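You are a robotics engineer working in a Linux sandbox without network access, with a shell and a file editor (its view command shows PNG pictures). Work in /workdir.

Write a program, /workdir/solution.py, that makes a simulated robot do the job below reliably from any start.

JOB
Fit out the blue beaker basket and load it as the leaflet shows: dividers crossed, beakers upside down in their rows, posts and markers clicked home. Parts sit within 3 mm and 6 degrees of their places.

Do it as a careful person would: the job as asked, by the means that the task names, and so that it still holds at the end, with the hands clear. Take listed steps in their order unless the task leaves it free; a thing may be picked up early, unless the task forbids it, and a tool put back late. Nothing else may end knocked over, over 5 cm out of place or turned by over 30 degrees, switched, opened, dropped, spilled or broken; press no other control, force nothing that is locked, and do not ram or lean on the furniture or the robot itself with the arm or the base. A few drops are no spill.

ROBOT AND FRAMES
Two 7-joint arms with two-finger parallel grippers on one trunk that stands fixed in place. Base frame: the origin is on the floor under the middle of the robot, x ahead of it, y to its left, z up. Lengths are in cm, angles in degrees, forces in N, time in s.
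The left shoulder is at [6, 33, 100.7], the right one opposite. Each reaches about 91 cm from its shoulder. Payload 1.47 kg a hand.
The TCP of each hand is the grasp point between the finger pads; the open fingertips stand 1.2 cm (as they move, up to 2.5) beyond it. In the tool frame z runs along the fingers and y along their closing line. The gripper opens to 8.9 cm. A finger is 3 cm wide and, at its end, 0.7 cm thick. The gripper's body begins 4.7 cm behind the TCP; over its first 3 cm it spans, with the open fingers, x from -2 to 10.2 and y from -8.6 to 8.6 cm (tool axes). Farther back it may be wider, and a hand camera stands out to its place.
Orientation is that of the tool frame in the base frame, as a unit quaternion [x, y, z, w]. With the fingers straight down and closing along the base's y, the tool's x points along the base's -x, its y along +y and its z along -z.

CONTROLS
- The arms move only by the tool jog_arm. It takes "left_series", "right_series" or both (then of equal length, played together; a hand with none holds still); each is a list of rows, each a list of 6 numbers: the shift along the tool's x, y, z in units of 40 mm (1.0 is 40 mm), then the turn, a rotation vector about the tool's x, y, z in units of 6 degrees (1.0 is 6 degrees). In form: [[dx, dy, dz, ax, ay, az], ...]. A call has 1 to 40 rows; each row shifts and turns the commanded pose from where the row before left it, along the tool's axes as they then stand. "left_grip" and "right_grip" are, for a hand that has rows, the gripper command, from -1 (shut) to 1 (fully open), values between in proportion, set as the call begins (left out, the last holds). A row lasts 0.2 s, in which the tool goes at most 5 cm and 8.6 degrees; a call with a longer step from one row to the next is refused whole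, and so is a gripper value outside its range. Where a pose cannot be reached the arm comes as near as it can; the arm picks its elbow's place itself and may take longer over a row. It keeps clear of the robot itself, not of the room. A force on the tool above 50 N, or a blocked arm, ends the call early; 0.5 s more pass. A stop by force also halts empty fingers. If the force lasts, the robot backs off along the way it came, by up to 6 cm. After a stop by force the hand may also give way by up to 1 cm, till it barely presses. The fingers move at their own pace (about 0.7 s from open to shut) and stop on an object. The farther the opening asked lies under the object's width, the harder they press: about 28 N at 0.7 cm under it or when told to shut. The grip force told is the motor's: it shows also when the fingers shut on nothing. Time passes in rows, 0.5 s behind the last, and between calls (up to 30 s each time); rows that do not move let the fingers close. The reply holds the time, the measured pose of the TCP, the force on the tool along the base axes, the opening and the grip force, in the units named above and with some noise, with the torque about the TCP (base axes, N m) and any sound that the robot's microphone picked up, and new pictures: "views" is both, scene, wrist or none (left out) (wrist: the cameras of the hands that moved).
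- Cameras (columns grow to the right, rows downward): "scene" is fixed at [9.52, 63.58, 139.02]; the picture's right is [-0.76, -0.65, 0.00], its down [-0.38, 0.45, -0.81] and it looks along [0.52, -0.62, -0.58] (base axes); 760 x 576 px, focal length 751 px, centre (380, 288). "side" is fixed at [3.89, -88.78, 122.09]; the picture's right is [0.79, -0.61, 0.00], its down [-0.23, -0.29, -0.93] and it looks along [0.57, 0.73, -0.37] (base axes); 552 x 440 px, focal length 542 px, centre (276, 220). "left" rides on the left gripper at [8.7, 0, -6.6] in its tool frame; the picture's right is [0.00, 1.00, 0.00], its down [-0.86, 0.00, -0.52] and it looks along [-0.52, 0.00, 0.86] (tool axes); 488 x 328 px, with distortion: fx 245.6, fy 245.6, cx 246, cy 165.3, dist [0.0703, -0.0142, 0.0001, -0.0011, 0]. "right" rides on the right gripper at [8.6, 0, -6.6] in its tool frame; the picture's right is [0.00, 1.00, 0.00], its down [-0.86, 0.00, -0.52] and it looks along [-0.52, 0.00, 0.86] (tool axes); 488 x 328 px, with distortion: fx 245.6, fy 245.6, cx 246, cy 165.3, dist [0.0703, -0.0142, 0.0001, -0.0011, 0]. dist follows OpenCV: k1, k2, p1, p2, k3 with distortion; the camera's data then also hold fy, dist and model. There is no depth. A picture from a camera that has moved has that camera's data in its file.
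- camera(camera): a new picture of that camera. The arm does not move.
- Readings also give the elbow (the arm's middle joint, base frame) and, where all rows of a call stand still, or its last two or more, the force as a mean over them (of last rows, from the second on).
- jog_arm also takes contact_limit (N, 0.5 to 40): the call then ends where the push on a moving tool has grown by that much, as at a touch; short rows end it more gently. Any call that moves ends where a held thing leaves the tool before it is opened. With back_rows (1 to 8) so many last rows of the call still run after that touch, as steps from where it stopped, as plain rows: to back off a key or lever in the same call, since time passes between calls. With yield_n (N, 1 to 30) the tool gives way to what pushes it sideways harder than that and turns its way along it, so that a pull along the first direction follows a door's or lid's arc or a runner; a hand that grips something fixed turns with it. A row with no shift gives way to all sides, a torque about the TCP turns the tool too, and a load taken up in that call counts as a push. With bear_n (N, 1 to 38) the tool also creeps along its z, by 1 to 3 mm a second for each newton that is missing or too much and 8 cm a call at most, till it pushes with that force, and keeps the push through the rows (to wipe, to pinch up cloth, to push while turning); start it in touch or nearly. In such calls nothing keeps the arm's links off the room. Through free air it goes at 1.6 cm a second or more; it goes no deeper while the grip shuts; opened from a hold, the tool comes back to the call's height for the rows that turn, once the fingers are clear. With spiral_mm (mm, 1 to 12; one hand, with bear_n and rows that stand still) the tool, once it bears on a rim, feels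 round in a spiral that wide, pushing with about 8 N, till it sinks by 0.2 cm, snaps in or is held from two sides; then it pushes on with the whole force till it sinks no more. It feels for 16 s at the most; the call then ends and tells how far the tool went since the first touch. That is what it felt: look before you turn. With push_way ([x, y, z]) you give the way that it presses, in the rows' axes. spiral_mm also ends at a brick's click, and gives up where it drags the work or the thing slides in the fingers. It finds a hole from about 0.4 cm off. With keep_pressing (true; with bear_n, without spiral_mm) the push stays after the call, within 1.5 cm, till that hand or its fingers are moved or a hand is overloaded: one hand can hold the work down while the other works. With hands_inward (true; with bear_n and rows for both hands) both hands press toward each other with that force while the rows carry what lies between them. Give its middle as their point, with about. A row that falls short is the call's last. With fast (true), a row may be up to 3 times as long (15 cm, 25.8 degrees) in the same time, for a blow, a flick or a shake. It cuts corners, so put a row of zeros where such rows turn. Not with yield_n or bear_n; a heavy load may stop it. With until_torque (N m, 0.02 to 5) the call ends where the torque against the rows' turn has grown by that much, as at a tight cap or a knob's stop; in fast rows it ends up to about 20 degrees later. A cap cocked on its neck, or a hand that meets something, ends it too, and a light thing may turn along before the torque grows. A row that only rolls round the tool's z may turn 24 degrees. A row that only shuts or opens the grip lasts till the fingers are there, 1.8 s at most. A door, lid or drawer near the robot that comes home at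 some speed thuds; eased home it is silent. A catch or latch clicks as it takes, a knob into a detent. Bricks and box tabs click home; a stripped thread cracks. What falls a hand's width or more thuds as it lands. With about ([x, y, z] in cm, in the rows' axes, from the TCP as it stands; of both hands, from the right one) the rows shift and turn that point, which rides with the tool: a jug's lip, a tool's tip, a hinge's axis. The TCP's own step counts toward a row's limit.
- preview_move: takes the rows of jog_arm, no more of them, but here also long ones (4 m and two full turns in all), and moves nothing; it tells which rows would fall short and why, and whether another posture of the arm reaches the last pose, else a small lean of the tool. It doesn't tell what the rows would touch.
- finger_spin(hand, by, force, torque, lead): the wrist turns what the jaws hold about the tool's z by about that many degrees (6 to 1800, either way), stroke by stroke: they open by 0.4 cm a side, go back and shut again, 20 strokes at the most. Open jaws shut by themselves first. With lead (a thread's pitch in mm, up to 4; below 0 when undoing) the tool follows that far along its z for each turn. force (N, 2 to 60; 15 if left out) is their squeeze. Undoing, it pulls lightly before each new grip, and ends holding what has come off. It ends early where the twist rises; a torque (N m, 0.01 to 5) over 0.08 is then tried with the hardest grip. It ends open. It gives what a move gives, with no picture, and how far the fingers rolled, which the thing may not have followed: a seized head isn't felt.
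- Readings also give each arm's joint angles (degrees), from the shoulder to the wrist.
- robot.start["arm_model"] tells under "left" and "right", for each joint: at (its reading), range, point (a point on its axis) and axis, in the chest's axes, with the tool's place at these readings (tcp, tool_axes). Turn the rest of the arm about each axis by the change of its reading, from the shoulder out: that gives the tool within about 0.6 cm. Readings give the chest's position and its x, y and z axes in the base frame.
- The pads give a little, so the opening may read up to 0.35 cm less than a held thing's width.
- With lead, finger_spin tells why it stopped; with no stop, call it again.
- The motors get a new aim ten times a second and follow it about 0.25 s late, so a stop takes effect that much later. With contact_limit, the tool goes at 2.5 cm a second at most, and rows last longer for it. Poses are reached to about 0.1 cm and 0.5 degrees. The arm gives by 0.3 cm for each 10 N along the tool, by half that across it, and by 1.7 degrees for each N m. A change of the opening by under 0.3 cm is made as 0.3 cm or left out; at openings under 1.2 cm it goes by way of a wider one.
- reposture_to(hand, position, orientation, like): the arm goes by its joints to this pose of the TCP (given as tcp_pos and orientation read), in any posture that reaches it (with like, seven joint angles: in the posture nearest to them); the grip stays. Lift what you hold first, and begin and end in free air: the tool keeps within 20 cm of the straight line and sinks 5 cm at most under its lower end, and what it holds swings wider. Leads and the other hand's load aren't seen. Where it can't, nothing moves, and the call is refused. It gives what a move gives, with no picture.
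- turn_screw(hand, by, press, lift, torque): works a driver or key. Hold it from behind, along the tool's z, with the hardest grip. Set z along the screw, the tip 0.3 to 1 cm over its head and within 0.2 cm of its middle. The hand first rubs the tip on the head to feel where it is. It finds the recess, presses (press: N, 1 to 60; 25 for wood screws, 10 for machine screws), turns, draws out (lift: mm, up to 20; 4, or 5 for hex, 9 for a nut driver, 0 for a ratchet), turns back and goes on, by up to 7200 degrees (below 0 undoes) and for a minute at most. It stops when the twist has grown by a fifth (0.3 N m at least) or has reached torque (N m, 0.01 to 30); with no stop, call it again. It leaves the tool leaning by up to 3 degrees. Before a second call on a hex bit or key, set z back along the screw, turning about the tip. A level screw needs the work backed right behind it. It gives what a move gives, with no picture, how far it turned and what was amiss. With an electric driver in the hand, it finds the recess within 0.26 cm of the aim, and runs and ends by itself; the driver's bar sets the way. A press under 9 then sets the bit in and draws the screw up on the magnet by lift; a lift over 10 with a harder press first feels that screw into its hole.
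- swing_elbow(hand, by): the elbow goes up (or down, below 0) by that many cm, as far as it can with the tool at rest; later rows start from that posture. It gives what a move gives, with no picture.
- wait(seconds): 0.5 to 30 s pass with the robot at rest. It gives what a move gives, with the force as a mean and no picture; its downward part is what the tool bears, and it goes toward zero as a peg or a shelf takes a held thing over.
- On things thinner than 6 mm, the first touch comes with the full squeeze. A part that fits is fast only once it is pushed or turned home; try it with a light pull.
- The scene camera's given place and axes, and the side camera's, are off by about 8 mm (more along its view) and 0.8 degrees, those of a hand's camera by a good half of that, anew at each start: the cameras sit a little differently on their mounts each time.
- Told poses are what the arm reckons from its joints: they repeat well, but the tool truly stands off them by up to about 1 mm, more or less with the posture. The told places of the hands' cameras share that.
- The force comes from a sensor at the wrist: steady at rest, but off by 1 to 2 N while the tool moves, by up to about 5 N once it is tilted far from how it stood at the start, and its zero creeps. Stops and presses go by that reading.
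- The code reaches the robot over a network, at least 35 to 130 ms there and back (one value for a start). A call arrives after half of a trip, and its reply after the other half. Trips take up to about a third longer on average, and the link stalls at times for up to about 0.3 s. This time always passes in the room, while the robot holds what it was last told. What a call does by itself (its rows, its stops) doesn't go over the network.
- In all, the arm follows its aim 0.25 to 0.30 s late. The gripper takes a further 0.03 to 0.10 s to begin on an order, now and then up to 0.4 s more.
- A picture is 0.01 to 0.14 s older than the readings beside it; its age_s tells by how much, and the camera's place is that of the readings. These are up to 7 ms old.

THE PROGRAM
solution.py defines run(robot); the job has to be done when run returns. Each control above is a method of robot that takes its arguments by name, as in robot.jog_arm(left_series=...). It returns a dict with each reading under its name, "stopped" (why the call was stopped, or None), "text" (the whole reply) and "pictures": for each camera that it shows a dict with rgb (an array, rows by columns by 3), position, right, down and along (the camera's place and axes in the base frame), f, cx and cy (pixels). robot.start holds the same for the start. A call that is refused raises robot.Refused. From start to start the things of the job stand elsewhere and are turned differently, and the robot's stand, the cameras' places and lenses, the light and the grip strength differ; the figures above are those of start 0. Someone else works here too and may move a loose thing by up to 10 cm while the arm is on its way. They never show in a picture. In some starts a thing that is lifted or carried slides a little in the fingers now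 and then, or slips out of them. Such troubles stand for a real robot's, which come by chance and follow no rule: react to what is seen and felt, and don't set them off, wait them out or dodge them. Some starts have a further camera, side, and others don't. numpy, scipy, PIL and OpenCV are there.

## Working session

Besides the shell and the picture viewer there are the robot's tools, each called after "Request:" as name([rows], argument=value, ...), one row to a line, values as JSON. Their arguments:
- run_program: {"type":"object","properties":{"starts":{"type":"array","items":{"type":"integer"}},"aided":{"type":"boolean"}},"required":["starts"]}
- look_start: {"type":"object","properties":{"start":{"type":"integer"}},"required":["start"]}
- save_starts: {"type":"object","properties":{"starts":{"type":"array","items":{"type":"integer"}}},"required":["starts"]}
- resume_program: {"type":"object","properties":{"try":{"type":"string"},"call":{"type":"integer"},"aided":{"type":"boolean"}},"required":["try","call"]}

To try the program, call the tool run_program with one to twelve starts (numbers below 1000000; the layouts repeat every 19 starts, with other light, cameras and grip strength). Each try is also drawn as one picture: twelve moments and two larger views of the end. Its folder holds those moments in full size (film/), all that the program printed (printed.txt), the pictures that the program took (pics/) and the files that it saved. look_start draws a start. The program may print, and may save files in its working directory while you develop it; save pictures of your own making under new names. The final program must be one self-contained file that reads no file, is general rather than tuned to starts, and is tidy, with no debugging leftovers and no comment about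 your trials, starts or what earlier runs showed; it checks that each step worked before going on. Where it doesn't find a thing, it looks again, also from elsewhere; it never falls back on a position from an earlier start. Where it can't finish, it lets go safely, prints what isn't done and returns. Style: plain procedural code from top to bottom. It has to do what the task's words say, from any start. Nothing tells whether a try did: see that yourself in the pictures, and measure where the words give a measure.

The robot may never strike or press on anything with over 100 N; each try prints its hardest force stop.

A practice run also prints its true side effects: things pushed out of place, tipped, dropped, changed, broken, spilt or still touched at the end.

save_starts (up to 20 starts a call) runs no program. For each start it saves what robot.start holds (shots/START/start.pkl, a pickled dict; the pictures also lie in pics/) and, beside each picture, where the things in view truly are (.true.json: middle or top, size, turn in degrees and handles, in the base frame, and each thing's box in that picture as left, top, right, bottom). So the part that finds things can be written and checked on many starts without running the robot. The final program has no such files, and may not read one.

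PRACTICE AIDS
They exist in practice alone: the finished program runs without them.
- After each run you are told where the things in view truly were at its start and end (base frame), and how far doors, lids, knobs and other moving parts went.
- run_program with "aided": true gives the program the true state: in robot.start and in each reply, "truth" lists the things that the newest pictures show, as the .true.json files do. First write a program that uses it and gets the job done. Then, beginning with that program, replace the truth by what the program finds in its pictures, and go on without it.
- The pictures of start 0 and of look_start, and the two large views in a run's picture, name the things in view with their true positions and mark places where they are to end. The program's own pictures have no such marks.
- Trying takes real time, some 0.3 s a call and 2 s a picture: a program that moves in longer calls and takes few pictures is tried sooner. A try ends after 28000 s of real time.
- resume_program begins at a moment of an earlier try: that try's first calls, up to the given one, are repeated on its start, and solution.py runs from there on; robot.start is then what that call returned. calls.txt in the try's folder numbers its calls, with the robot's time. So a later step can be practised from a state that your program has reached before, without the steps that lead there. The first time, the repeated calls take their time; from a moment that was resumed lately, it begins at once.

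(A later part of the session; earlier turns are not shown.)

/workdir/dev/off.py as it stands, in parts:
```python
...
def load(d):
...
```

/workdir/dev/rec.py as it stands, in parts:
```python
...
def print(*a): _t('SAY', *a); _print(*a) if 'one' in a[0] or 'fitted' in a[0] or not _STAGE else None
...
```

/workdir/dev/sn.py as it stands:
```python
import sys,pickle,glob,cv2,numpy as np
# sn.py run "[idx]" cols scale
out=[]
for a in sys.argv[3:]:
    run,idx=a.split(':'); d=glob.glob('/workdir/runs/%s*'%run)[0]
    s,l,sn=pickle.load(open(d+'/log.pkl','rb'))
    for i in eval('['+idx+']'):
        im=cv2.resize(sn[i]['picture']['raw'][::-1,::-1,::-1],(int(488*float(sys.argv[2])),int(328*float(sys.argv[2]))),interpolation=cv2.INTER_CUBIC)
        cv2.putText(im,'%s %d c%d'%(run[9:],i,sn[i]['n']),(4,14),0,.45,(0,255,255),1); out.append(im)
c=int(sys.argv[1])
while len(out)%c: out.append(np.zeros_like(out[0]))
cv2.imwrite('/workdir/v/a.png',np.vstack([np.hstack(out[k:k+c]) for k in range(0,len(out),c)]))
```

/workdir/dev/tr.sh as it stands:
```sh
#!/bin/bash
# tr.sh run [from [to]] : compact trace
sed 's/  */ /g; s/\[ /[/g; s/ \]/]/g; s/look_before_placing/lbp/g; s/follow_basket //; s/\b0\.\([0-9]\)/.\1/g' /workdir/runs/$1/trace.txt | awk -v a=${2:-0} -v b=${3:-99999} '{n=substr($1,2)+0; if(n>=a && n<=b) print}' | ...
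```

```bash
cd /workdir && cat src/f_look.py
```

```text
# ---------------------------------------------------------------- looking about

# Views of a hand's camera: the point that it faces, told from the basket's middle, its distance, yaw and pitch.
BASKET_VIEWS = {"right": ((0, 0, 36, -25, -10), (0, 0, 28, -15, 15), (0, 0, 33, -130, -5)),
                "left": ((0, 0, 36, 0, -10), (0, 0, 28, 10, 15), (0, 0, 33, 110, -5))}
TABLE_VIEWS = {"left": ((-2, 28, 40, 95, -10), (-8, 24, 40, 25, -10), (8, 24, 36, 25, 0)),
               "right": ((-4, -33, 36, -100, -5), (-5, -34, 36, -35, 0))}
OVERVIEWS = {"right": ((0, 0, 38, -25, -10), (0, 0, 36, -130, -5)), "left": ((0, 0, 38, 10, -10), (0, 0, 36, 110, -5))}


def look_about(job, views, swing=0, above=TALLEST):
    """Take pictures from some views, keeping above anything unknown that may stand on the table."""
    pictures = []
    blanket = new_thing("blanket", shift(z=job["level"]), [box((0, 150), (-150, 150), (-9, above))])
    job["things"].append(blanket)
    for hand in views:
        park(job, other(hand))
        for x, y, distance, yaw, pitch in views[hand]:
            go_and_face(job, hand, job["centre"] + (x, y, 0), distance, yaw + swing, pitch)
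            pictures.append(snap(job, hand))
    job["things"] = without(job["things"], blanket)
    return pictures


def look_around(job, point, distance, swing=0, above=TALLEST):
    """Take pictures of a point on the table from several sides."""
    x, y = point[:2] - job["centre"][:2]
    near, far = HANDS if point[1] > 0 else HANDS[::-1]
    side = 1 if near == "left" else -1
    views = {far: [(x, y, distance, -30 * side, 0)] if abs(point[1]) < 25 else [],
             near: [(x, y, distance, yaw * side, pitch) for yaw, pitch in ((-70, 0), (25, -15), (115, 0))]}
    return look_about(job, views, swing, above)


def measure_basket(job, pictures, guess):
    """Calibrate the hand cameras on the basket. Gives its pose, or None if the pictures don't agree on one."""
    balance_colours(job, guess, pictures)
    for picture in pictures:
        develop(job, picture)
    if not all(seat_camera(job, hand, [picture for picture in pictures if picture["camera"] == hand]) for hand in HANDS):
        return None
    sightings = []
    for picture in pictures:
        develop(job, picture)
        basket = new_thing("basket", guess)
        match = fit(basket, [picture], [], (1, 1, 1, 1, 1, 2), (6, 4, 3, 2, 2)) if sightings else 0
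        pose, match = (basket["pose"], match) if match > 0.75 else basket_in(picture, guess)
        if match > 0.7:
            sightings.append((picture, pose))
            guess = pose
    if len(sightings) < 5:
        return None
    pose, mismatch = calibrate(job, sightings)
    for picture in pictures:
        develop(job, picture)
    return pose if mismatch < 5 else None


def stands_upright(marker, pictures, things):
    """Whether the pictures bear out that a marker stands on its open end. If not, it needs a closer look."""
    trial, views = dict(marker), showing(marker, pictures, things, 30)
    if len(views) > 1:
        settle(trial, views, things)
    return len(views) > 1 and lean(trial["pose"]) < 6


def survey(job):
    """Find the basket, the scenery and the parts. Tells whether the basket was found."""
    pictures = [new_picture(job, camera, shot) for camera, shot in job["robot"].start["pictures"].items()]
    for attempt in range(4):
        guess = rough_basket(pictures)
        job["centre"], job["level"] = guess[:3, 3], guess[2, 3]
        table = shift(*job["centre"]) @ shift(-24, 44, 0)
        job["things"] = [new_thing("wall", table), new_thing("leaflet", table @ shift(25, -57, 0))]
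        if attempt == 0:
            park(job, "left", 50)
            park(job, "right", 300)
        pictures = look_about(job, BASKET_VIEWS, 15 * attempt)
        pose = measure_basket(job, pictures, guess)
        if pose is not None:
            job["basket"] = new_thing("basket", pose)
            job["centre"], job["level"] = pose[:3, 3].copy(), pose[2, 3]
            pictures += look_about(job, TABLE_VIEWS)
            job["things"] = [job["basket"]] + find_scenery(job["basket"], pictures)
            job["table"] = job["things"][1]
            for kind in PARTS:
                search_upright(job, kind, pictures, missing(job, kind), 0.3)
            groups = [[thing for thing in loose(job) if family(thing["kind"]) == name] for name in STANDS]
            job["things"] += [stand_under(group) for group in groups if len(group) > 1]
            for marker in [thing for thing in loose(job) if thing["kind"] in MARKERS]:
                if not stands_upright(marker, pictures, without(job["things"], marker)):
                    forget(job, marker)
            find_all_fallen(job, pictures, 200)
            return True
        pictures = pictures[-2:] + [snap(job, "scene")]
    return False


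def loose(job, kind=None):
    """The known parts that aren't in their places yet."""
    fitted = [place["thing"] for place in job["places"]]
    return [thing for thing in without(job["things"], *fitted) if thing["kind"] in PARTS and kind in (None, thing["kind"])]


def missing(job, kind):
    """How many parts of a kind have not been found."""
    return sum(place["kind"] == kind for place in job["places"]) - sum(thing["kind"] == kind for thing in job["things"])


def vacate(job, thing):
    for place in job["places"]:
        if place["thing"] is thing:
            place["thing"] = None


def forget(job, thing):
    vacate(job, thing)
    job["things"] = without(job["things"], thing)
    job["last seen"][thing["kind"]] = position(thing)


def goal_of(job, place):
    return job["basket"]["pose"] @ place["pose"]


def misplacement(job, thing, place):
    """How far a part's middle is from its place, and by how much it is turned out of it."""
    goal = goal_of(job, place)
    angles = [apart(goal[:3, 2], thing["pose"][:3, 2])]
    if thing["kind"] in DIVIDERS:
        angles.append(90 - abs(90 - apart(goal[:3, 0], thing["pose"][:3, 0])))
    return np.linalg.norm(position(thing) - apply(goal, middle(thing))), max(angles)


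def set_basket(job, pose):
    """The basket has a new pose, and so has all that is in it."""
    move = pose @ inverse(job["basket"]["pose"])
    for thing in [job["basket"]] + [place["thing"] for place in job["places"] if place["thing"] is not None]:
        thing["pose"] = move @ thing["pose"]


def follow_basket(job, pictures):
    """Bring the basket's pose up to date from some pictures. Tells whether they show it about where it was."""
    others = without(job["things"], job["basket"])
    basket = dict(job["basket"])
    match = fit(basket, pictures, others, (0.5, 0.5, 0, 0, 0, 1), (6, 4, 2, 2))
    rim = quality(new_thing("basket", basket["pose"], basket["shape"][GRID_BARS:]), pictures, others)
    if match + rim < 0.8 or rim < 0.4:
        return False
    set_basket(job, basket["pose"])
    return True


def find_basket_again(job, pictures):
    """Look for the basket within a hand's length of where it was. Tells whether it was found."""
    if not follow_basket(job, pictures):
        pose = best_pose(BASKET_BLOCK, around(job["basket"]["pose"], 14, 1.0, range(-40, 41, 5)), pictures, [], 0.9)
        model = new_thing("basket", pose)
        poses = around(pose, 2.5, 0.25, range(-4, 5, 2))
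        tries = [new_thing("basket", pose) for pose in peaks(poses, evidence(model, poses, pictures, [], 0.2), 0.9, 6)]
        marks = [fit(basket, pictures, [], (1, 1, 0, 0, 0, 2), (4, 3, 2, 2)) for basket in tries]
        if marks:
            set_basket(job, tries[np.argmax(marks)]["pose"])
    return follow_basket(job, pictures)


def check_known(job, pictures):
    """Measure anew the parts that a knock can move, and forget those that are no longer where they were."""
    movable = loose(job) + [place["thing"] for place in job["places"] if place["thing"] and place["kind"] in BEAKERS]
    for thing in movable:
        others, trial = without(job["things"], thing), dict(thing)
        if len(showing(thing, pictures, others, 12)) > 1:
            spread = (0.4, 0.4, 0.03, 0, 0, 1.0) if "fallen" not in thing else (0.3, 0.3, 0.2, 2, 2, 2)
            if fit(trial, pictures, others, spread, (6, 4, 2, 2)) * body_likeness(trial, pictures, others) < 0.3:
                forget(job, thing)
            else:
                thing["pose"] = trial["pose"]


def check_beakers(job):
    """A beaker fills a place if it stands well within the limits there."""
    for place in job["places"]:
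        if place["kind"] in BEAKERS:
            limit = 0.2 if place["tries"] < 3 else 0.26
            place["thing"] = next((thing for thing in job["things"] if thing["kind"] == place["kind"]
                                   and np.all(np.less(misplacement(job, thing, place), (limit, 4)))), None)


def find_fallen(job, kind, pictures, radius):
    """Search some pictures for a part that has fallen, and make sure of it from close by. Tells whether it was found."""
    tried = []
    for mark, thing in search_fallen(job, kind, pictures, job["last seen"].get(kind, job["centre"]), radius):
        spot = position(thing)
        if mark > 0.15 and len(tried) < 2 and all(np.linalg.norm(spot - earlier) > 6 for earlier in tried):
            tried.append(spot)
            top = apply(thing["pose"], part_skin(kind))[:, 2].max() - job["level"]
            distance = {"divider": 30, "marker": 17}.get(family(kind), 23) + spot[2] - job["level"]
            close = look_around(job, spot, distance, 45, top + 1)
            views = close + showing(thing, pictures, job["things"], 12)[:3]
            for mark, found in search_fallen(job, kind, views, spot, HEIGHT[kind] + (10 if kind in DIVIDERS else 2))[:1]:
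                if mark > 0.37:
                    settle(found, close, job["things"])
                    standing = kind not in DIVIDERS and lean(found["pose"]) < 6
                    found["pose"] = shift(*position(found) - middle(found)) if standing else found["pose"]
                    job["things"].append({**found, "fallen": True})
                    return True
    return False


def find_all_fallen(job, pictures, radius):
    for kind in PARTS:
        while missing(job, kind) and find_fallen(job, kind, pictures, radius):
            pass


def look_again(job, near, swing=0):
    """Things aren't where they were: look for them near a point, and then all over the table."""
    pictures = look_about(job, OVERVIEWS, swing, 16)
    find_basket_again(job, pictures)
    pictures = look_around(job, near, 36, swing, 16) + pictures
    for radius in (22, 200):
        if radius > 100:
            pictures += look_about(job, TABLE_VIEWS, swing, 16)
        check_known(job, pictures)
        for kind in PARTS:
            if missing(job, kind) and kind not in MARKERS:
                search_upright(job, kind, pictures, missing(job, kind), 0.5, 3)
        find_all_fallen(job, pictures, radius)
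        if not any(missing(job, kind) for kind in PARTS):
            break
    check_beakers(job)
```

```bash
cd /workdir && cat dev/rec.py dev/mk.sh dev/tq.sh dev/calls.py; ls; ls tries 2>/dev/null | tail -30
```

```text
# ---- development wrapper
import pickle as _pickle, time as _time, sys as _sys, traceback as _tb
np.set_printoptions(suppress=True, linewidth=250, precision=2)
_LOG = []; _S = {'n': 0, 'job': None, 'truth': None, 'clock': 0, 'all': {}}; _SNAPS = []
_TR = open('trace.txt', 'w'); _print = print
def _t(*a): _print('[%d %.0fs]' % (_S['n'], _S['clock']), *a, file=_TR, flush=True)
def print(*a): _t('SAY', *a); _print(*a) if 'one' in a[0] or 'fitted' in a[0] or not _STAGE else None
class _Rec:
    def __init__(self, robot):
        self._r = robot; self.start = robot.start; self.Refused = robot.Refused
    def __getattr__(self, name):
        fn = getattr(self._r, name)
        def call(**kw):
            try:
                r = fn(**kw)
            except self.Refused as e:
                _t('   REFUSED', name, e); raise
            _S['n'] += 1
            _S['clock'] = r.get('clock', _S['clock'])
            if r.get('pictures'): _S['truth'] = r.get('truth')
            _LOG.append((name, kw, {k: v for k, v in r.items() if k != 'pictures'}))
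            odd = {k: v for k, v in r.items() if v is not None and not k.startswith(('left_', 'right_', 'chest', 'pictures', 'truth', 'text', 'right joints', 'left joints', 'clock', 'every row', 'stopped in', 'taken', 'stops so far'))}
            if 'as much as was asked' in str(odd.get('stopped')): odd.pop('stopped')
            if 'stopped' in odd: odd['stopped'] = odd['stopped'].split('hand): ')[-1].split('; the commanded')[0]
            if odd: _t('   !', name, {k: str(v)[:170] for k, v in odd.items()})
            if _time.time() - _S['w'] > _LIMIT: raise TimeoutError
            return r
        return call
def _wrap(name, after, before=None):
    fn = globals()[name]
    def w(*a, **k):
        pre = before(*a, **k) if before else None
        r = fn(*a, **k); after(r, pre, _sys._getframe(1).f_code.co_name, *a, **k); return r
    globals()[name] = w
def _truths():
    seen = []
    for e in _SNAPS[:-9:-1]:
        seen += e['truth'] or []
        if e['who'] != 'look_about': break
    return seen
def _true(thing):
    k = {'basket': 'beaker basket', 'post': 'stacking post'}.get(thing['kind'], thing['kind'])
    c = [t for t in _truths() if t['name'] == k]
    if not c: return ''
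    m = apply(thing['pose'], (-0.35, 0, 2.2) if k == 'beaker basket' else (0, 0, HEIGHT[thing['kind']] / 2))
    t = min(c, key=lambda t: np.linalg.norm(m - t['centre']))
    return 'T %s tilt %s/%.0f' % (m - t['centre'], t['tilt'], 180 - lean(thing['pose']) if 'beaker' in thing['kind'] else lean(thing['pose'])) if np.linalg.norm(m - t['centre']) < 3.5 or k != 'stacking post' else ''
def _fit(r, pre, who, thing, pictures, things, spread, reaches=None, frame=None):
    if who in ('basket_in', '<listcomp>', 'search_upright', 'find_scenery', 'search_fallen', 'measure_basket', 'seat_camera', 'look_before_placing', 'check_known', 'marker_mark'): _S['q'] = r; return
    f = shift(*apply(pre, middle(thing))) if frame is None else frame
    _t('  fit', who, thing['kind'], 'q %.2f' % r, as_step(inverse(f) @ thing['pose'] @ inverse(pre) @ f), _true(thing))
_wrap('fit', _fit, lambda thing, *a, **k: thing['pose'])
_wrap('body_likeness', lambda r, p, who, thing, *a: _t('  known', thing['kind'], 'q %.2f b %.2f' % (_S['q'], r), position(thing).round(1), _true(thing)) if who == 'check_known' else None)
_wrap('quality', lambda r, p, who, *a: _t('  rim %.2f' % r) if who == 'follow_basket' and r < 0.55 else None)
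_wrap('calibrate', lambda r, *a: _t('calibrate', r[0][:3, 3], round(heading(r[0]), 2), 'mismatch %.1f' % r[1]))
_wrap('search_upright', lambda r, p, who, job, kind, pics, n, *a: _t('upright', kind, n, *[t['pose'][:3, 3].round(1) for t in r]))
def _fallen(r, p, who, job, kind, pics, near, radius):
    _t('fallen', kind, 'pics', [p_['index'] for p_ in pics], 'near', near.round(1), radius)
    for m, t in r[:3]: _t('     %.2f' % m, position(t).round(1), t['pose'][:3, 2], _true(t))
_wrap('search_fallen', _fallen)
_wrap('slots_shown', lambda r, p, who, thing, *a: _t('  openings %.2f' % r, thing['pose'][:3, 2]))
_wrap('settle', lambda r, p, who, thing, *a: _t('  settled', position(thing), thing['pose'][:3, 2], _true(thing)))
_wrap('forget', lambda r, p, who, job, thing: _t(' FORGET', who, thing['kind'], position(thing).round(1)))
def _desc(r):
    g = r['grip']['pose']; s = r['start'] @ g; e = r.get('end', r['start']) @ g
    return '%s %s tilt %d->%d yaw %d->%d w %.1f cost %.1f(%.1f) from %s to %s' % (r['thing']['kind'], r['hand'], 180 - lean(s), 180 - lean(e), round(heading(s)), round(heading(e)), r['grip']['width'], r['cost'], r['grip']['cost'], position(r['thing']).round(1), r['end'][:3, 3].round(1) if 'end' in r else 'relay')
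def _glide(r, p, who, job, hand, poses, *a, **k):
    e = as_step(tool(job, hand) @ inverse(poses[-1])); e[:3] = tool(job, hand)[:3, 3] - poses[-1][:3, 3]
    if r or np.abs(e[:3]).max() > 0.35 or who in ('lead', 'click_home'):
        _t('  glide', who, hand[0], k.get('contact_limit', ''), 'STOP' if r else '', 'err', e[:3], 'F', force(job, hand), 'w', opening(job, hand))
_plain_glide = glide
def glide(job, hand, poses, step=3.0, **k):
    d = _S.get('drop')
    if d is not None and job['held'][hand] is not None and not k and step == 3.0:
        rows = rows_through(job['aim'][hand], poses, step, 7.0)
        if d < len(rows):
            if d > 0: jog(job, hand, rows[:d])
            w = opening(job, hand) + 1.5
            jog(job, hand, rows[d:d + 2], **{hand + '_grip': min(1, 2 * w / FULL_OPEN - 1)})
            set_fingers(job, hand, 0)
            job['aim'][hand] = tool(job, hand); _S['drop'] = None
            _t('STAGED DROP', job['held'][hand]['kind'], position(job['held'][hand]).round(1))
            return 'the held thing left the tool'
        _S['drop'] -= len(rows)
    return _plain_glide(job, hand, poses, step, **k)
_wrap('glide', _glide)
for _n in ('seat_beaker', 'seat_divider', 'click_home'):
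    _wrap(_n, lambda r, p, who, job, hand, goal, n: _t(' SEAT', r, 'off', job['held'][hand]['pose'][:3, 3] - goal[:3, 3], 'F', force(job, hand), job['heard'].replace('None', '').split()[-2:]))
_plain_click = click_home
def click_home(job, hand, goal, attempt):
    if attempt == 0 and _S['rng'].random() < _STAGE.get('weak', 0):
        w = opening(job, hand) - _S['rng'].uniform(0.22, 0.34)
        set_fingers(job, hand, w); _t('STAGED WEAK', w, opening(job, hand), job['readings'][hand + '_grasp_force'])
    return _plain_click(job, hand, goal, attempt)
_wrap('overhang', lambda r, *a: _t('  overhang %.2f' % r))
_wrap('travel', lambda r, p, who, job, hand, goal: _t('  travel', who, hand, r[-60:], goal[:3, 3]) if r else None)
_wrap('go_and_face', lambda r, p, who, job, hand, *a: _t('  NO VIEW', hand, a) if not r else None)
_wrap('set_fingers', lambda r, p, who, job, hand, w: _t('  grip', hand[0], r, job['readings'][hand + '_grasp_force']) if w == 0 else None)
def _before_take(job, plan):
    _t('TAKE', _desc(plan)); k = plan['thing']['kind']; _S['drop'] = None
    n = _S['all'].get(family(k), 0)
    if _S['rng'].random() < _STAGE.get(family(k), 0) and n < _MOST.get(family(k), 2) and 'fallen' not in plan['thing']:
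        _S['drop'] = int(_S['rng'].integers(0, 7 if k in MARKERS else 17)); _S['all'][family(k)] = n + 1
_wrap('take', lambda r, *a: _t(' TROUBLE take', r) if r else None, _before_take)
for _n in ('put', 'hand_over', 'set_down', 'press_home'):
    _wrap(_n, lambda r, p, who, *a, n=_n: _t(' TROUBLE' if r else ' done', n, r))
_wrap('plan_pass', lambda r, p, who, job, hand, thing, held, w, f, twice: _t(' PASS', twice, r and (round(r[0], 1), held[:3, 3], r[1]['pose'][:3, 3])) if who == '<genexpr>' else None)
def _snap(r, p, who, job, camera):
    _S['job'] = job; r['index'] = len(_SNAPS)
    _SNAPS.append({'n': _S['n'], 'who': who, 'camera': camera, 'truth': _S['truth'], 'picture': {k: (np.clip(v + .5, 0, 255).astype(np.uint8) if k == 'raw' else v) for k, v in r.items() if k not in ('rgb', 'own')},
                   'width': {h: opening(job, h) for h in HANDS}, 'tools': {h: tool(job, h) for h in HANDS}, 'mount': dict(job['mount']), 'balance': dict(job['balance']),
                   'things': [(t['kind'], t['pose'], any(t is h for h in job['held'].values()), any(t is q['thing'] for q in job['places']), t.get('fallen')) for t in job['things'] if t['kind'] != 'blanket']})
    if who != 'look_about': _t('  pic', len(_SNAPS) - 1, camera, who)
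_wrap('snap', _snap)
_wrap('look_about', lambda r, p, who, *a: _t('  pics', who, [q['index'] for q in r]))
def _judge():
    T = _truths(); B = [t for t in T if t['name'] == 'beaker basket']
    if not B: return
    B = shift(*B[0]['centre'][:2], B[0]['foot_top_z'][0]) @ turn('z', B[0]['yaw'] + 90) @ shift(0.35); out = []
    for p in places()[:17]:
        c = [t for t in T if t['name'] == p['kind'].replace('post', 'stacking post')]
        g = apply(B @ p['pose'], (0, 0, HEIGHT[p['kind']] / 2)); e = min([np.linalg.norm(g - t['centre']) for t in c] + [99])
        out.append('-' if e > 3 else '%d' % round(e * 10))
    _t('ERR mm', *out); _print('err mm', ''.join(o if len(o) == 1 else '(%s)' % o for o in out))
_JOBS = {}
def _keep(job, place):
    slim = {k: v for k, v in job.items() if k not in ('robot', 'stances', 'readings')}
    shapes = [(t, t.pop('shape')) for t in job['things']]
    _JOBS[_S['n']] = _pickle.dumps(slim)
    for t, s in shapes: t['shape'] = s
    _t('WORK', place['kind'], place['tries'])
_wrap('work_on', lambda *a: None, _keep)
_plain_survey = survey
def survey(job):
    if not _RESUME: return _plain_survey(job)
    job.update(_pickle.loads(_S['old'][1][_RESUME[1]]))
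    for t in job['things']: t['shape'] = SHAPES[t['kind']]
    return True
_run = run
def run(robot):
    t, _S['w'] = _time.process_time(), _time.time()
    rec = _Rec(robot)
    if _RESUME:
        _S['old'] = _pickle.load(open('/workdir/runs/%s/jobs.pkl' % _RESUME[0], 'rb')); _S['n'] = _RESUME[1]
        old_log = _pickle.load(open('/workdir/runs/%s/log.pkl' % _RESUME[0], 'rb'))[1][:_RESUME[1]]; _LOG.extend(old_log)
        rec.start = dict(_S['old'][0])
        for e in old_log: rec.start.update({k: v for k, v in e[2].items() if k != 'pictures'})
    _S['rng'] = np.random.default_rng(int(rec.start['pictures']['scene']['rgb'].sum()) + _SEED)
    try:
        _run(rec)
        _judge()
    except Exception:
        _t(_tb.format_exc()); _print(_tb.format_exc()[-400:])
    finally:
        _print('cpu', round(_time.process_time() - t), 'real', round(_time.time() - _S['w']), 'pics', len(_SNAPS))
        _pickle.dump((rec.start, _LOG, _SNAPS), open('log.pkl', 'wb'))
        _pickle.dump((rec.start, _JOBS), open('jobs.pkl', 'wb'))
#!/bin/bash
# mk.sh [stage dict] [most dict] [seed] [limit] [resume (run, call)]
cd /workdir; cat src/*.py dev/rec.py > solution.py
echo "_STAGE = ${1:-dict()}; _MOST = ${2:-dict()}; _SEED = ${3:-0}; _LIMIT = ${4:-2300}; _RESUME = ${5:-None}" >> solution.py
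python -c "import ast;ast.parse(open('solution.py').read())" && python -m pyflakes solution.py 2>/dev/null; wc -l solution.py
#!/bin/bash
/workdir/dev/tr.sh "$@" | sed 's/! preview_move.*hand would fall short.*(row [0-9]*: /PV /; s/; short by.*//' | awk '{k=$3 $4 $5 $6 $7 $8 $9; if($3=="PV" && k==p) next; p=k; print}' | grep -v " known \|  *pics\? " | cut -c1-170
import pickle,glob,sys,numpy as np
np.set_printoptions(suppress=True,precision=1,linewidth=200)
s,l,sn=pickle.load(open(glob.glob('/workdir/runs/%s*'%sys.argv[1])[0]+'/log.pkl','rb'))
for i in range(int(sys.argv[2])-1,int(sys.argv[3])):
    n,k,r=l[i]
    h='left' if 'left_series' in k else 'right' if 'right_series' in k else k.get('hand') or k.get('camera')
    if n=='preview_move' or h not in('left','right'): print(i+1,n,h); continue
    if n=='camera':
        print(i+1,n,h,[j for j,e in enumerate(sn) if e['n']==i+1],[ (t['name'],t['centre']) for t in r.get('truth') or [] if t['name'] in sys.argv[4:]]); continue
    print(i+1,n[:5],h[0],len(k.get(h+'_series',[])),{a:round(b,2) for a,b in k.items() if isinstance(b,(int,float))},r[h+'_tcp_pos'],'F',r[h+'_ft_force'],'w',r[h+'_width'],'el',np.array(r[h+'_elbow']),'j',np.array(r[h+'_joint angles']).astype(int),str(r.get('stopped'))[:30] if r.get('stopped') else '',r.get('heard') or '')
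dev
old
pics
runs
shots
solution.py
src
start0
v
```

```bash
cd /workdir && ls runs | tail -12; cat dev/tr.sh; dev/tq.sh 020_start110 330 420 | head -80; python dev/calls.py 020_start110 380 400
```

```text
019_start100
019_start101
019_start102
019_start103
020_start104
020_start105
020_start106
020_start107
020_start108
020_start109
020_start110
020_start111
#!/bin/bash
# tr.sh run [from [to]] : compact trace
sed 's/  */ /g; s/\[ /[/g; s/ \]/]/g; s/look_before_placing/lbp/g; s/follow_basket //; s/\b0\.\([0-9]\)/.\1/g' /workdir/runs/$1/trace.txt | awk -v a=${2:-0} -v b=${3:-99999} '{n=substr($1,2)+0; if(n>=a && n<=b) print}' | cut -c1-200
[335 514s] fit take post q .82 [.04 -.03 0. 0. 0. -0.] T [.07 -.03 -.02] tilt 0/0
[337 520s] grip l 1.89 22.1
[343 526s] grip l .0 17.6
[343 526s] STAGED DROP post [37.3 44.6 90.]
[343 526s] glide follow l STOP err [-.17 -.06 -.06] F [-.2 .6 -.7] w .0
[343 526s] travel carry left the held thing left the tool [65.28 -7.16 87.39]
[343 526s] TROUBLE put lost
[343 526s] SAY post: lost
[345 528s] FORGET recover post [37.3 44.6 90.]
[361 559s] fit basket q .57 [-.01 -.04 0. 0. 0. .1] T [.02 -.06 -.02] tilt 0/0
[361 559s] fit basket q .57 [-0. -0. 0. 0. 0. -0.] T [.02 -.06 -.02] tilt 0/0
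[372 583s] upright post 1
[372 583s] .74 [40.3 46.3 76.1] [.83 .47 -.31] T [0. .02 -.05] tilt 108/108
[372 583s] .74 [40.3 46.3 76.1] [.83 .47 -.31] T [0. .02 -.05] tilt 108/108
[372 583s] .74 [40.3 46.3 76.1] [.83 .47 -.31] T [0. .02 -.05] tilt 108/108
[383 614s] .76 [40.3 46.3 76.2] [.83 .46 -.3] T [0. .02 .04] tilt 108/108
[383 614s] .76 [40.3 46.3 76.2] [.83 .46 -.3] T [0. .02 .04] tilt 108/108
[383 614s] .76 [40.3 46.3 76.2] [.83 .46 -.3] T [0. .02 .04] tilt 108/108
[383 614s] settled [40.3 46.32 76.24] [.83 .46 -.3] T [0. .02 .04] tilt 108/108
[383 614s] WORK post 2
[383 614s] TAKE post left tilt 4->4 yaw -150->-150 w 1.9 cost 3.4(.4) from [40.3 46.3 76.2] to relay
[389 631s] fit take post q .84 [.01 .04 .04 -.29 .52 -.06] T [.01 .05 .08] tilt 108/108
[391 636s] grip l 2.27 21.6
[392 638s] ! jog_arm {'heard': 'thud'}
[392 638s] PASS False (np.float64(2.1), array([1.1 , 0. , 2.37]), array([.95, -.55, 9.07]))
[393 639s] ! jog_arm {'heard': 'thud'}
[396 646s] ! jog_arm {'stopped': 'the held thing left the tool'}
[396 646s] glide follow l STOP err [-.47 4.17 .11] F [-.3 .4 -.5] w .0
[396 646s] travel carry left ng left the tool; the commanded pose is now the measured one [45.59 -20.98 82.55]
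[396 646s] TROUBLE hand_over lost
[396 646s] SAY post: lost
[397 647s] ! jog_arm {'heard': 'thud'}
[398 648s] FORGET recover post [45.1 -19.2 88.]
[416 682s] fit basket q .58 [.07 -.08 0. 0. 0. .12] T [-.01 -.04 -.02] tilt 0/0
[416 682s] fit basket q .59 [-0. 0. 0. 0. 0. 0.] T [-.01 -.04 -.02] tilt 0/0
380 camera left [59] []
381 preview_move left
382 jog_a l 16 {} [43.37, 45.11, 90.97] F [-0.2, -0.1, -0.1] w 3.2 el [  5.8  33.4 130.5] j [-13 -10  -4 138  -1  52 -36]  
383 camera left [60] []
384 jog_a l 1 {'left_grip': -0.28} [43.36, 45.1, 90.97] F [-0.3, 0.1, 0.0] w 3.2 el [  5.8  33.4 130.5] j [-13 -10  -4 138  -1  52 -37]  
385 preview_move left
386 jog_a l 8 {} [38.69, 45.97, 88.14] F [-0.2, -0.1, 0.0] w 3.2 el [  4.1  32.7 130.4] j [-19 -13  -4 146   3  50   4]  
387 jog_a l 2 {} [38.67, 45.98, 84.69] F [-0.1, -0.1, 0.1] w 3.2 el [  6.2  33.5 130.5] j [-19  -9  -4 148   4  43   3]  
388 preview_move left
389 camera left [61] []
390 jog_a l 18 {'contact_limit': 4} [38.78, 45.65, 77.98] F [-0.1, -0.1, 0.0] w 3.2 el [ 11.8  35.3 129.8] j [-18   1  -4 150   7  30   1]  
391 jog_a l 1 {'left_grip': -1.0} [38.78, 45.66, 78.0] F [-0.2, 0.1, 0.5] w 2.27 el [ 11.8  35.3 129.8] j [-18   1  -4 150   7  30   1]  
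392 jog_a l 5 {} [38.79, 45.67, 81.03] F [-0.3, 0.0, -1.5] w 2.27 el [  9.1  34.4 130.3] j [-18  -3  -4 149   5  36   2]  thud
393 jog_a r 1 {'right_grip': -0.28} [32.8, -47.0, 104.57] F [-0.3, -0.3, 0.3] w 3.2 el [ -8.8 -38.  126. ] j [  9 -40 -26 134 -17  83 -11]  thud
394 preview_move left
395 jog_a l 3 {} [38.74, 45.62, 88.12] F [-0.1, 0.0, -1.9] w 2.27 el [  4.1  32.8 130.4] j [-18 -13  -4 145   3  50   5]  
396 jog_a l 24 {} [45.12, -16.81, 88.17] F [-0.3, 0.4, -0.5] w 0.0 el [ 21.5  25.4 125. ] j [ 15  26  37 115  31  12 -77] stopped in row 23 (left hand): 
397 jog_a l 1 {'left_grip': -0.28} [45.11, -16.81, 88.12] F [-0.4, 0.1, -0.7] w 3.2 el [ 21.5  25.4 124.9] j [ 15  26  37 115  31  12 -77]  thud
398 jog_a l 4 {} [44.62, -16.2, 92.55] F [-0.4, 0.4, -0.8] w 3.2 el [ 18.8  26.5 126.8] j [ 14  20  37 116  31  17 -74]  
399 preview_move left
400 jog_a l 1 {} [44.68, -16.16, 94.6] F [-0.2, 0.4, -0.8] w 3.2 el [ 17.7  26.8 127.3] j [ 13  17  37 115  31  20 -73]  
```

```bash
cd /workdir && python dev/sn.py 3 1 020_start110:57,58,59,60,61,62
```

```text
(no output)
```

View /workdir/v/a.png

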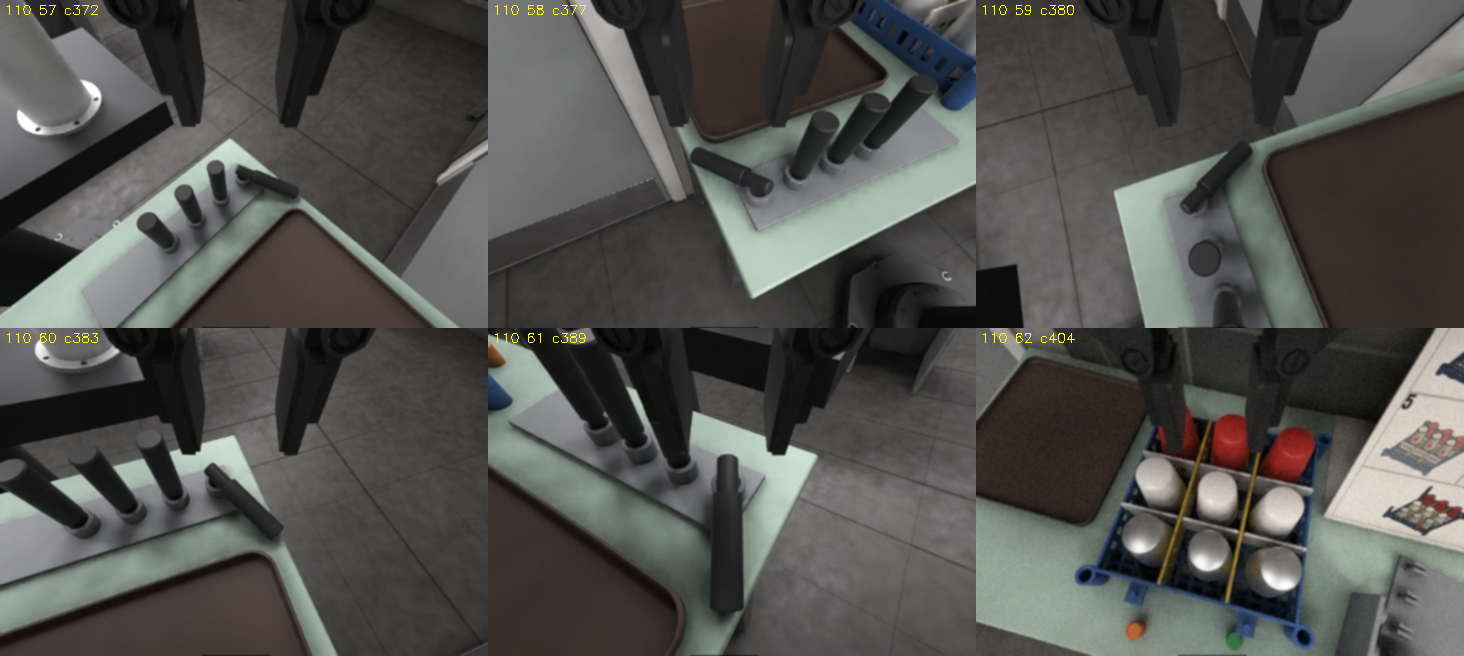

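```bash
cd /workdir && for f in runs/01[2-9]_*/trace.txt runs/020_*/trace.txt; do if grep -q "SAY .*divider: lost" $f; then echo "== $(dirname $f | cut -d/ -f2) staged=$(grep -c 'STAGED DROP.*divider' $f) :: $(grep 'SAY' $f | grep -E 'divider|Not done|fitted' | sed 's/.*SAY //; s/ divider//g; s/white/w/g; s/yellow/y/g' | cut -c1-28 | uniq -c | awk '{$1=$1; printf "%s; ", $0}')"; grep -A0 "settled" $f | head -3 | sed 's/  */ /g' | cut -c1-110; fi; done 2>/dev/null | head -120
```

```text
== 015_start74 staged=0 :: 1 y: lost; 1 Not done: green marker; 
[43 69s] settled [43.59 15.15 75.43] [-0.35 0.02 0.93] 
--
[43 69s] settled [81.26 3.33 75.1 ] [0. 0. 1.] 
== 019_start102 staged=0 :: 1 y: lost; 1 The basket is fitted out and; 
[43 70s] settled [42.91 2.67 75.16] [0. 0. 1.] 
--
[43 70s] settled [42.89 42.13 75.1 ] [0. 0. 1.] 
== 020_start105 staged=0 :: 1 w: not where it was seen; 1 y: lost; 1 y: no clear way within reach; 1 y: lost; 1 y: out of reach; 1 y: lost; 1 y: out of reach; 1 Not done: y; 
[43 71s] settled [48.61 30.92 75.75] [0. 0. 1.] 
--
[43 71s] settled [43.97 10.02 75.22] [0. 0. 1.] 
== 020_start106 staged=1 :: 1 w: lost; 1 The basket is fitted out and; 
[43 73s] settled [56.73 24.68 75.42] [0.39 0.05 0.92] 
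--
[63 148s] settled [56.74 24.67 75.38] [0.44 0.07 0.89] 
== 020_start107 staged=1 :: 1 w: lost; 1 w: not seated; 1 The basket is fitted out and; 
[43 72s] settled [41.43 17.88 75.22] [0. 0. 1.] 
--
[43 72s] settled [ 47.92 -22.79 75.22] [0. 0. 1.] 
== 020_start109 staged=1 :: 1 w: the held thing left the t; 1 w: lost; 3 w: out of reach; 
[43 71s] settled [39.85 21.52 75.64] [0. 0. 1.] 
--
[43 71s] settled [37.15 32.12 75.11] [0. 0. 1.] 
== 020_start111 staged=1 :: 1 w: lost; 1 y: basket not found; 3 y: out of reach; 
[43 70s] settled [32.4 0.33 75.21] [0. 0. 1.] 
--
[43 70s] settled [33.4 10.51 75.15] [0. 0. 1.] 
```

```bash
cd /workdir && ls runs | awk -F_ '{print $1}' | uniq -c | tr '\n' ' '; echo; for f in runs/*/trace.txt; do n=$(grep -c "SAY .*divider: lost" $f); if [ $n -gt 0 ]; then echo "$(dirname $f | cut -d/ -f2) st=$(grep -c 'STAGED DROP.*divider' $f) :: $(grep 'SAY' $f | grep -E 'divider|Not done|fitted' | sed 's/.*SAY //; s/ divider//g; s/white/w/g; s/yellow/y/g' | cut -c1-22 | uniq -c | awk '{$1=$1; printf "%s; ", $0}' | cut -c1-150)"; fi; done; dev/tq.sh 020_start105 150 330 | head -70
```

```text
      1 002       1 003       1 004       2 005       8 006       1 007       6 008       1 009       4 010       6 011       1 012       6 013       6 014       6 015       6 016       6 017      12 018       4 019       8 020 
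010_start35 st=0 :: 1 w: not seated; 1 y: lost; 1 The basket is fitted o; 
011_start35 st=0 :: 1 w: lost; 1 Not done: green marker; 
015_start74 st=0 :: 1 y: lost; 1 Not done: green marker; 
019_start102 st=0 :: 1 y: lost; 1 The basket is fitted o; 
020_start105 st=0 :: 1 w: not where it was se; 1 y: lost; 1 y: no clear way within; 1 y: lost; 1 y: out of reach; 1 y: lost; 1 y: out of reach; 1 Not done: y; 
020_start106 st=1 :: 1 w: lost; 1 The basket is fitted o; 
020_start107 st=1 :: 1 w: lost; 1 w: not seated; 1 The basket is fitted o; 
020_start109 st=1 :: 1 w: the held thing left; 1 w: lost; 3 w: out of reach; 
020_start111 st=1 :: 1 w: lost; 1 y: basket not found; 3 y: out of reach; 
[150 274s] fit take yellow divider q .91 [-.14 .1 0. 0. 0. -.04] T [.02 .08 .07] tilt 0/0
[152 280s] grip r .27 25.7
[159 288s] fit basket q .85 [-.06 -.18 0. 0. 0. .22] T [-.05 -.08 -.04] tilt 0/0
[162 289s] fit measure_in_hand yellow divider q .90 [.03 -.01 -.34 -.03 -.42 .03] T [-.07 -.08 .04] tilt 0/0
[163 292s] glide lead r 7 STOP err [.09 .12 3.1] F [.2 -.5 0.] w .27
[163 292s] SEAT False off [.13 .12 3.91] F [.2 -.5 0.] []
[166 294s] fit basket q .84 [.15 .09 0. 0. 0. -.11] T [-0. .01 -.04] tilt 0/0
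[169 295s] fit measure_in_hand yellow divider q .88 [0. 0. .03 -.06 .25 .01] T [-.02 -.01 .13] tilt 1/1
[170 300s] glide lead r 7 err [-.03 -.06 -.18] F [0. .2 -.4] w .27
[171 302s] glide lead r 5 STOP err [.01 -.06 .63] F [-.9 -.2 1.6] w .27
[171 302s] SEAT True off [-0. -.07 .13] F [-.9 -.2 1.6] []
[173 304s] done put None
[173 304s] WORK yellow divider 1
[173 304s] TAKE yellow divider right tilt 10->9 yaw -82->0 w .3 cost 1.2(.0) from [49.3 -20.6 77.4] to [62.4 14.1 74.5]
[182 312s] fit take yellow divider q .83 [-.15 .04 0. 0. 0. -.01] T [-0. -.01 .05] tilt 0/0
[184 317s] grip r .31 25.1
[189 322s] ! jog_arm {'stopped': 'the held thing left the tool'}
[189 322s] glide follow r STOP err [-12.41 -33.18 .01] F [.3 0. .2] w .0
[189 322s] travel carry right ng left the tool; the commanded pose is now the measured one [62.17 14.1 85.]
[189 322s] TROUBLE put lost
[189 322s] SAY yellow divider: lost
[191 325s] FORGET recover yellow divider [49.8 -19.3 86.4]
[209 358s] fit basket q .72 [-.01 -.06 0. 0. 0. -.01] T [-.01 -.06 -.04] tilt 0/0
[209 358s] fit basket q .72 [-0. -0. 0. 0. 0. -0.] T [-.01 -.06 -.04] tilt 0/0
[223 385s] upright yellow divider 1
[223 385s] .87 [46. -20.7 76.6] [-.98 -.19 -.04] T [0. .02 .09] tilt 90/92
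[223 385s] .87 [46. -20.7 76.6] [-.98 -.19 -.04] T [0. .02 .09] tilt 90/92
[223 385s] .87 [46. -20.7 76.6] [-.98 -.19 -.04] T [0. .02 .09] tilt 90/92
[239 426s] .92 [46. -20.7 76.6] [.98 .19 0.] T [.03 .01 .07] tilt 90/90
[239 426s] .92 [46. -20.7 76.6] [.98 .19 0.] T [.03 .01 .07] tilt 90/90
[239 426s] .92 [46. -20.7 76.6] [.98 .19 0.] T [.03 .01 .07] tilt 90/90
[239 426s] openings -3.61 [.98 .19 0.]
[239 426s] openings 16.32 [-.98 -.19 -0.]
[239 426s] settled [46.03 -20.69 76.57] [-.98 -.19 -0.] T [.03 .01 .07] tilt 90/90
[239 426s] WORK yellow divider 2
[239 426s] TAKE yellow divider left tilt 0->0 yaw 101->101 w 5.4 cost 2.0(.8) from [46. -20.7 76.6] to relay
[247 449s] fit take yellow divider q .90 [-.07 .03 .04 .16 .33 -.09] T [-.04 .04 .11] tilt 90/90
[249 454s] grip l 5.37 27.2
[250 456s] PASS False (np.float64(.6), array([3.49, -.67, 2.7]), array([-.46, 0. , 3.67]))
[258 469s] fit measure_in_hand yellow divider q .90 [.05 0. -.15 .02 .43 -.13] T [-.17 -.02 -.05] tilt 48/49
[260 474s] grip r .27 24.8
[264 480s] glide follow l err [-.35 .04 -.19] F [-.7 .6 0.] w 6.66
[264 480s] done hand_over None
[265 480s] PV joint 1 at its end (1 is at the shoulder)
[267 480s] travel carry right no clear way within reach [61.81 14.04 84.99]
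[267 480s] TROUBLE put no clear way within reach
[267 480s] SAY yellow divider: no clear way within reach
[272 489s] glide lead r 3 STOP err [-.04 -.01 5.72] F [.7 -.1 -.6] w .27
[274 491s] ! jog_arm {'right hand out of reach, approached as far as the arm can': "row 2 (row 2: the arm would meet the robot's body
[274 491s] glide let_go r STOP err [3.63 2.28 .75] F [9.3 5.2 16.6] w 1.84
[274 491s] FORGET recover yellow divider [46. -20.7 79.4]
[276 493s] glide follow r err [-.38 -.37 -.82] F [.5 .2 -.6] w 2.21
[290 520s] fit basket q .73 [.02 .02 0. 0. 0. .01] T [.01 -.04 -.04] tilt 0/0
[290 520s] fit basket q .73 [0. -0. 0. 0. 0. 0.] T [.01 -.04 -.04] tilt 0/0
[304 548s] upright yellow divider 1
[304 548s] .83 [52.2 -7.4 74.6] [.02 .99 -.17] T [-.03 0. .13] tilt 98/100
[304 548s] .83 [52.2 -7.4 74.6] [.02 .99 -.17] T [-.03 0. .13] tilt 98/100
[304 548s] .83 [52.2 -7.4 74.6] [.02 .98 -.17] T [-.03 0. .13] tilt 98/100
[320 594s] .84 [52.3 -7.4 74.6] [-.02 -.98 .17] T [.08 -.03 .09] tilt 98/80
[320 594s] .84 [52.3 -7.4 74.6] [-.02 -.98 .17] T [.08 -.03 .09] tilt 98/80
[320 594s] .84 [52.3 -7.4 74.6] [-.02 -.98 .17] T [.08 -.03 .09] tilt 98/80
[320 594s] openings -2.14 [-.02 -.98 .17]
[320 594s] openings 16.37 [.02 .98 -.17]
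[320 594s] settled [52.28 -7.43 74.59] [.02 .98 -.17] T [.08 -.03 .09] tilt 98/100
[320 594s] WORK yellow divider 3
[320 594s] TAKE yellow divider right tilt 9->9 yaw -1->-1 w 5.4 cost 3.9(1.3) from [52.3 -7.4 74.6] to relay
[326 608s] fit take yellow divider q .90 [-.01 -.03 -.03 1.03 .21 .2] T [.07 -.06 .06] tilt 98/99
[327 613s] glide take r 4 STOP err [.07 .26 .38] F [.6 -.1 .8] w 6.73
[328 614s] grip r .0 22.1
[328 614s] TROUBLE take lost
```

```bash
cd /workdir && python dev/calls.py 020_start105 248 278; python - <<'E'
import pickle,glob
s,l,sn=pickle.load(open('/workdir/runs/020_start105/log.pkl','rb'))
for i in (264,265,266,268,269,273):
    print(i+1,l[i][0],l[i][2]['text'][:600])
E
```

```text
248 jog_a l 18 {'contact_limit': 4} [45.25, -17.24, 77.3] F [-0.5, 0.5, 0.3] w 6.66 el [ 19.9  12.6 117.3] j [ 57  46  -7  82   6  51 -30]  
249 jog_a l 1 {'left_grip': -1.0} [45.26, -17.23, 77.3] F [-0.2, 0.4, 0.2] w 5.37 el [ 19.9  12.6 117.3] j [ 57  46  -7  82   6  51 -30]  
250 jog_a l 5 {} [45.24, -17.25, 80.33] F [-0.7, 0.2, -0.8] w 5.37 el [ 19.1  13.  118.4] j [ 58  43  -9  82   7  55 -31]  
251 jog_a r 1 {'right_grip': -0.51} [33.0, -47.03, 104.64] F [0.0, 0.0, -0.3] w 2.21 el [ -8.1 -35.8 126.8] j [  3 -38 -22 134 -13  81 -70]  
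252 preview_move left
253 jog_a l 1 {} [45.29, -17.2, 82.21] F [-0.5, 0.5, -0.4] w 5.37 el [ 18.9  13.4 119.1] j [ 58  41  -9  81   7  57 -30]  
254 jog_a l 16 {} [53.47, 13.07, 86.29] F [-1.0, 0.8, -0.6] w 5.37 el [ 18.9  30.1 127.4] j [ 16  16  -9 122  62  55 -56]  
255 preview_move right
256 jog_a r 24 {} [56.97, 5.54, 92.89] F [0.2, 0.1, -0.2] w 2.21 el [ 30.6 -42.8 114.4] j [ 147  -59 -103  105  -29   33 -137]  
257 camera left [45] []
258 camera right [46] []
259 jog_a r 16 {'contact_limit': 4} [56.77, 10.89, 87.51] F [-0.1, 0.2, -0.2] w 2.21 el [ 32.9 -38.2 112.3] j [ 158  -63 -111  100  -31   26 -135]  
260 jog_a r 1 {'right_grip': -1.0} [56.74, 10.9, 87.49] F [-0.3, 0.3, 0.2] w 0.27 el [ 32.9 -38.2 112.2] j [ 158  -63 -111  101  -31   26 -136]  
261 jog_a l 1 {'left_grip': 0.51} [53.45, 13.06, 86.36] F [-0.8, 0.7, 0.1] w 6.66 el [ 18.8  30.1 127.4] j [ 16  16  -9 122  62  55 -56]  
262 jog_a l 6 {} [53.36, 17.69, 90.94] F [-1.2, 0.6, 0.2] w 6.66 el [ 16.4  31.8 128.6] j [ 12  10 -12 121  55  62 -53]  
263 preview_move left
264 jog_a l 16 {} [32.64, 47.04, 104.5] F [-0.7, 0.6, 0.0] w 6.66 el [ -7.6  32.5 127.2] j [ -7 -36 -15 135  -8  80 -20]  
265 preview_move right
266 preview_move right
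267 preview_move right
268 jog_a r 4 {} [56.76, 10.93, 90.45] F [0.1, 0.1, -0.4] w 0.27 el [ 32.4 -38.5 113.3] j [ 157  -61 -109  100  -30   29 -134]  
269 preview_move right
270 jog_a r 16 {} [45.15, -21.39, 81.54] F [0.8, 0.3, -0.4] w 0.27 el [ 18.8 -59.2  95. ] j [ 110  -92 -144  155  -60  -65 -161]  
271 jog_a r 1 {} [45.13, -21.41, 79.53] F [0.5, 0.5, -0.6] w 0.27 el [ 18.8 -58.9  93.7] j [ 110  -95 -147  152  -64  -65 -159]  
272 jog_a r 20 {'contact_limit': 3} [45.09, -21.42, 79.39] F [0.7, -0.1, -0.6] w 0.27 el [ 29.  -51.9 100.2] j [ 136  -81 -153  148  -58  -88 -144] stopped in row 3 (right hand): 
273 jog_a r 1 {'right_grip': -0.51} [45.35, -21.22, 80.11] F [4.7, 2.1, 17.0] w 1.87 el [ 29.  -51.9 100.8] j [ 135  -80 -152  149  -57  -88 -144]  
274 jog_a r 4 {} [44.87, -21.47, 80.15] F [9.3, 5.2, 16.6] w 1.84 el [ 28.8 -52.1 100.6] j [ 135  -81 -153  149  -59  -88 -144]  
275 preview_move right
276 jog_a r 2 {} [44.49, -21.84, 85.33] F [0.5, 0.2, -0.6] w 2.21 el [ 24.2 -56.4 103. ] j [ 122  -77 -144  160  -55  -79 -151]  
277 jog_a r 4 {} [44.84, -21.44, 96.94] F [0.9, 0.0, -0.6] w 2.21 el [ 19.2 -55.4 115.2] j [ 110  -55 -118  172  -36  -75 -140]  
278 jog_a r 24 {} [54.03, 7.81, 100.42] F [0.2, -0.1, 0.4] w 2.21 el [ 25.1 -23.4 121.4] j [  18   37   36   64  -21   84 -144]  
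265 preview_move right hand would fall short: row 7, 8, 9, 10, 11, 12 (row 7: joint 1 at its end (1 is at the shoulder); short by 0.4 cm and 12.0 degrees; another posture of the arm reaches the last pose)
266 preview_move right hand would fall short: row 6, 7, 8, 9, 10, 11, 12 (row 6: joint 1 at its end (1 is at the shoulder); short by 0.8 cm and 25.0 degrees; another posture of the arm reaches the last pose)
267 preview_move right hand would fall short: row 6, 7, 8, 9, 10, 11, 12 (row 6: joint 1 at its end (1 is at the shoulder); short by 0.8 cm and 25.0 degrees; another posture of the arm reaches the last pose)
269 preview_move every row is in reach
270 jog_arm clock: 486.7
left_tcp_pos: [32.69, 47.01, 104.48]
left_orientation: [1.0, -0.02, 0.0, 0.002]
left_ft_force: [0.1, 0.4, -0.1]
left_wrist_torque: [-0.06, 0.0, -0.01]
left_width: 6.66
left_grasp_force: 0.1
left_joint angles: [-7.7, -36.5, -14.9, 135.2, -8.8, 80.5, -20.6]
left_elbow: [-7.39, 32.5, 127.28]
right_tcp_pos: [45.15, -21.39, 81.54]
right_orientation: [0.349, 0.616, 0.616, 0.346]
right_ft_force: [0.8, 0.3, -0.4]
right_wrist_torque: [-0.03, 0.02, 0.05]
right_width: 0.27
right_grasp_force: 25.1
right_joint angles: [110.2, -92.7, -144.9, 155.9, -60.9, -65.9, -161.2]
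right_elbow: [18.81, -59
274 jog_arm clock: 491.3
left_tcp_pos: [32.72, 46.99, 104.41]
left_orientation: [1.0, -0.02, 0.0, 0.002]
left_ft_force: [0.0, 0.5, -0.4]
left_wrist_torque: [-0.08, -0.01, -0.01]
left_width: 6.66
left_grasp_force: 0.2
left_joint angles: [-7.7, -36.5, -14.9, 135.3, -8.7, 80.4, -20.6]
left_elbow: [-7.39, 32.5, 127.28]
right_tcp_pos: [44.87, -21.47, 80.15]
right_orientation: [0.342, 0.613, 0.621, 0.349]
right_ft_force: [9.3, 5.2, 16.6]
right_wrist_torque: [-0.18, 0.04, 0.13]
right_width: 1.84
right_grasp_force: 0.0
right_joint angles: [135.6, -81.2, -153.5, 149.4, -59.2, -88.8, -144.5]
right_elbow: [28.82, -5
```

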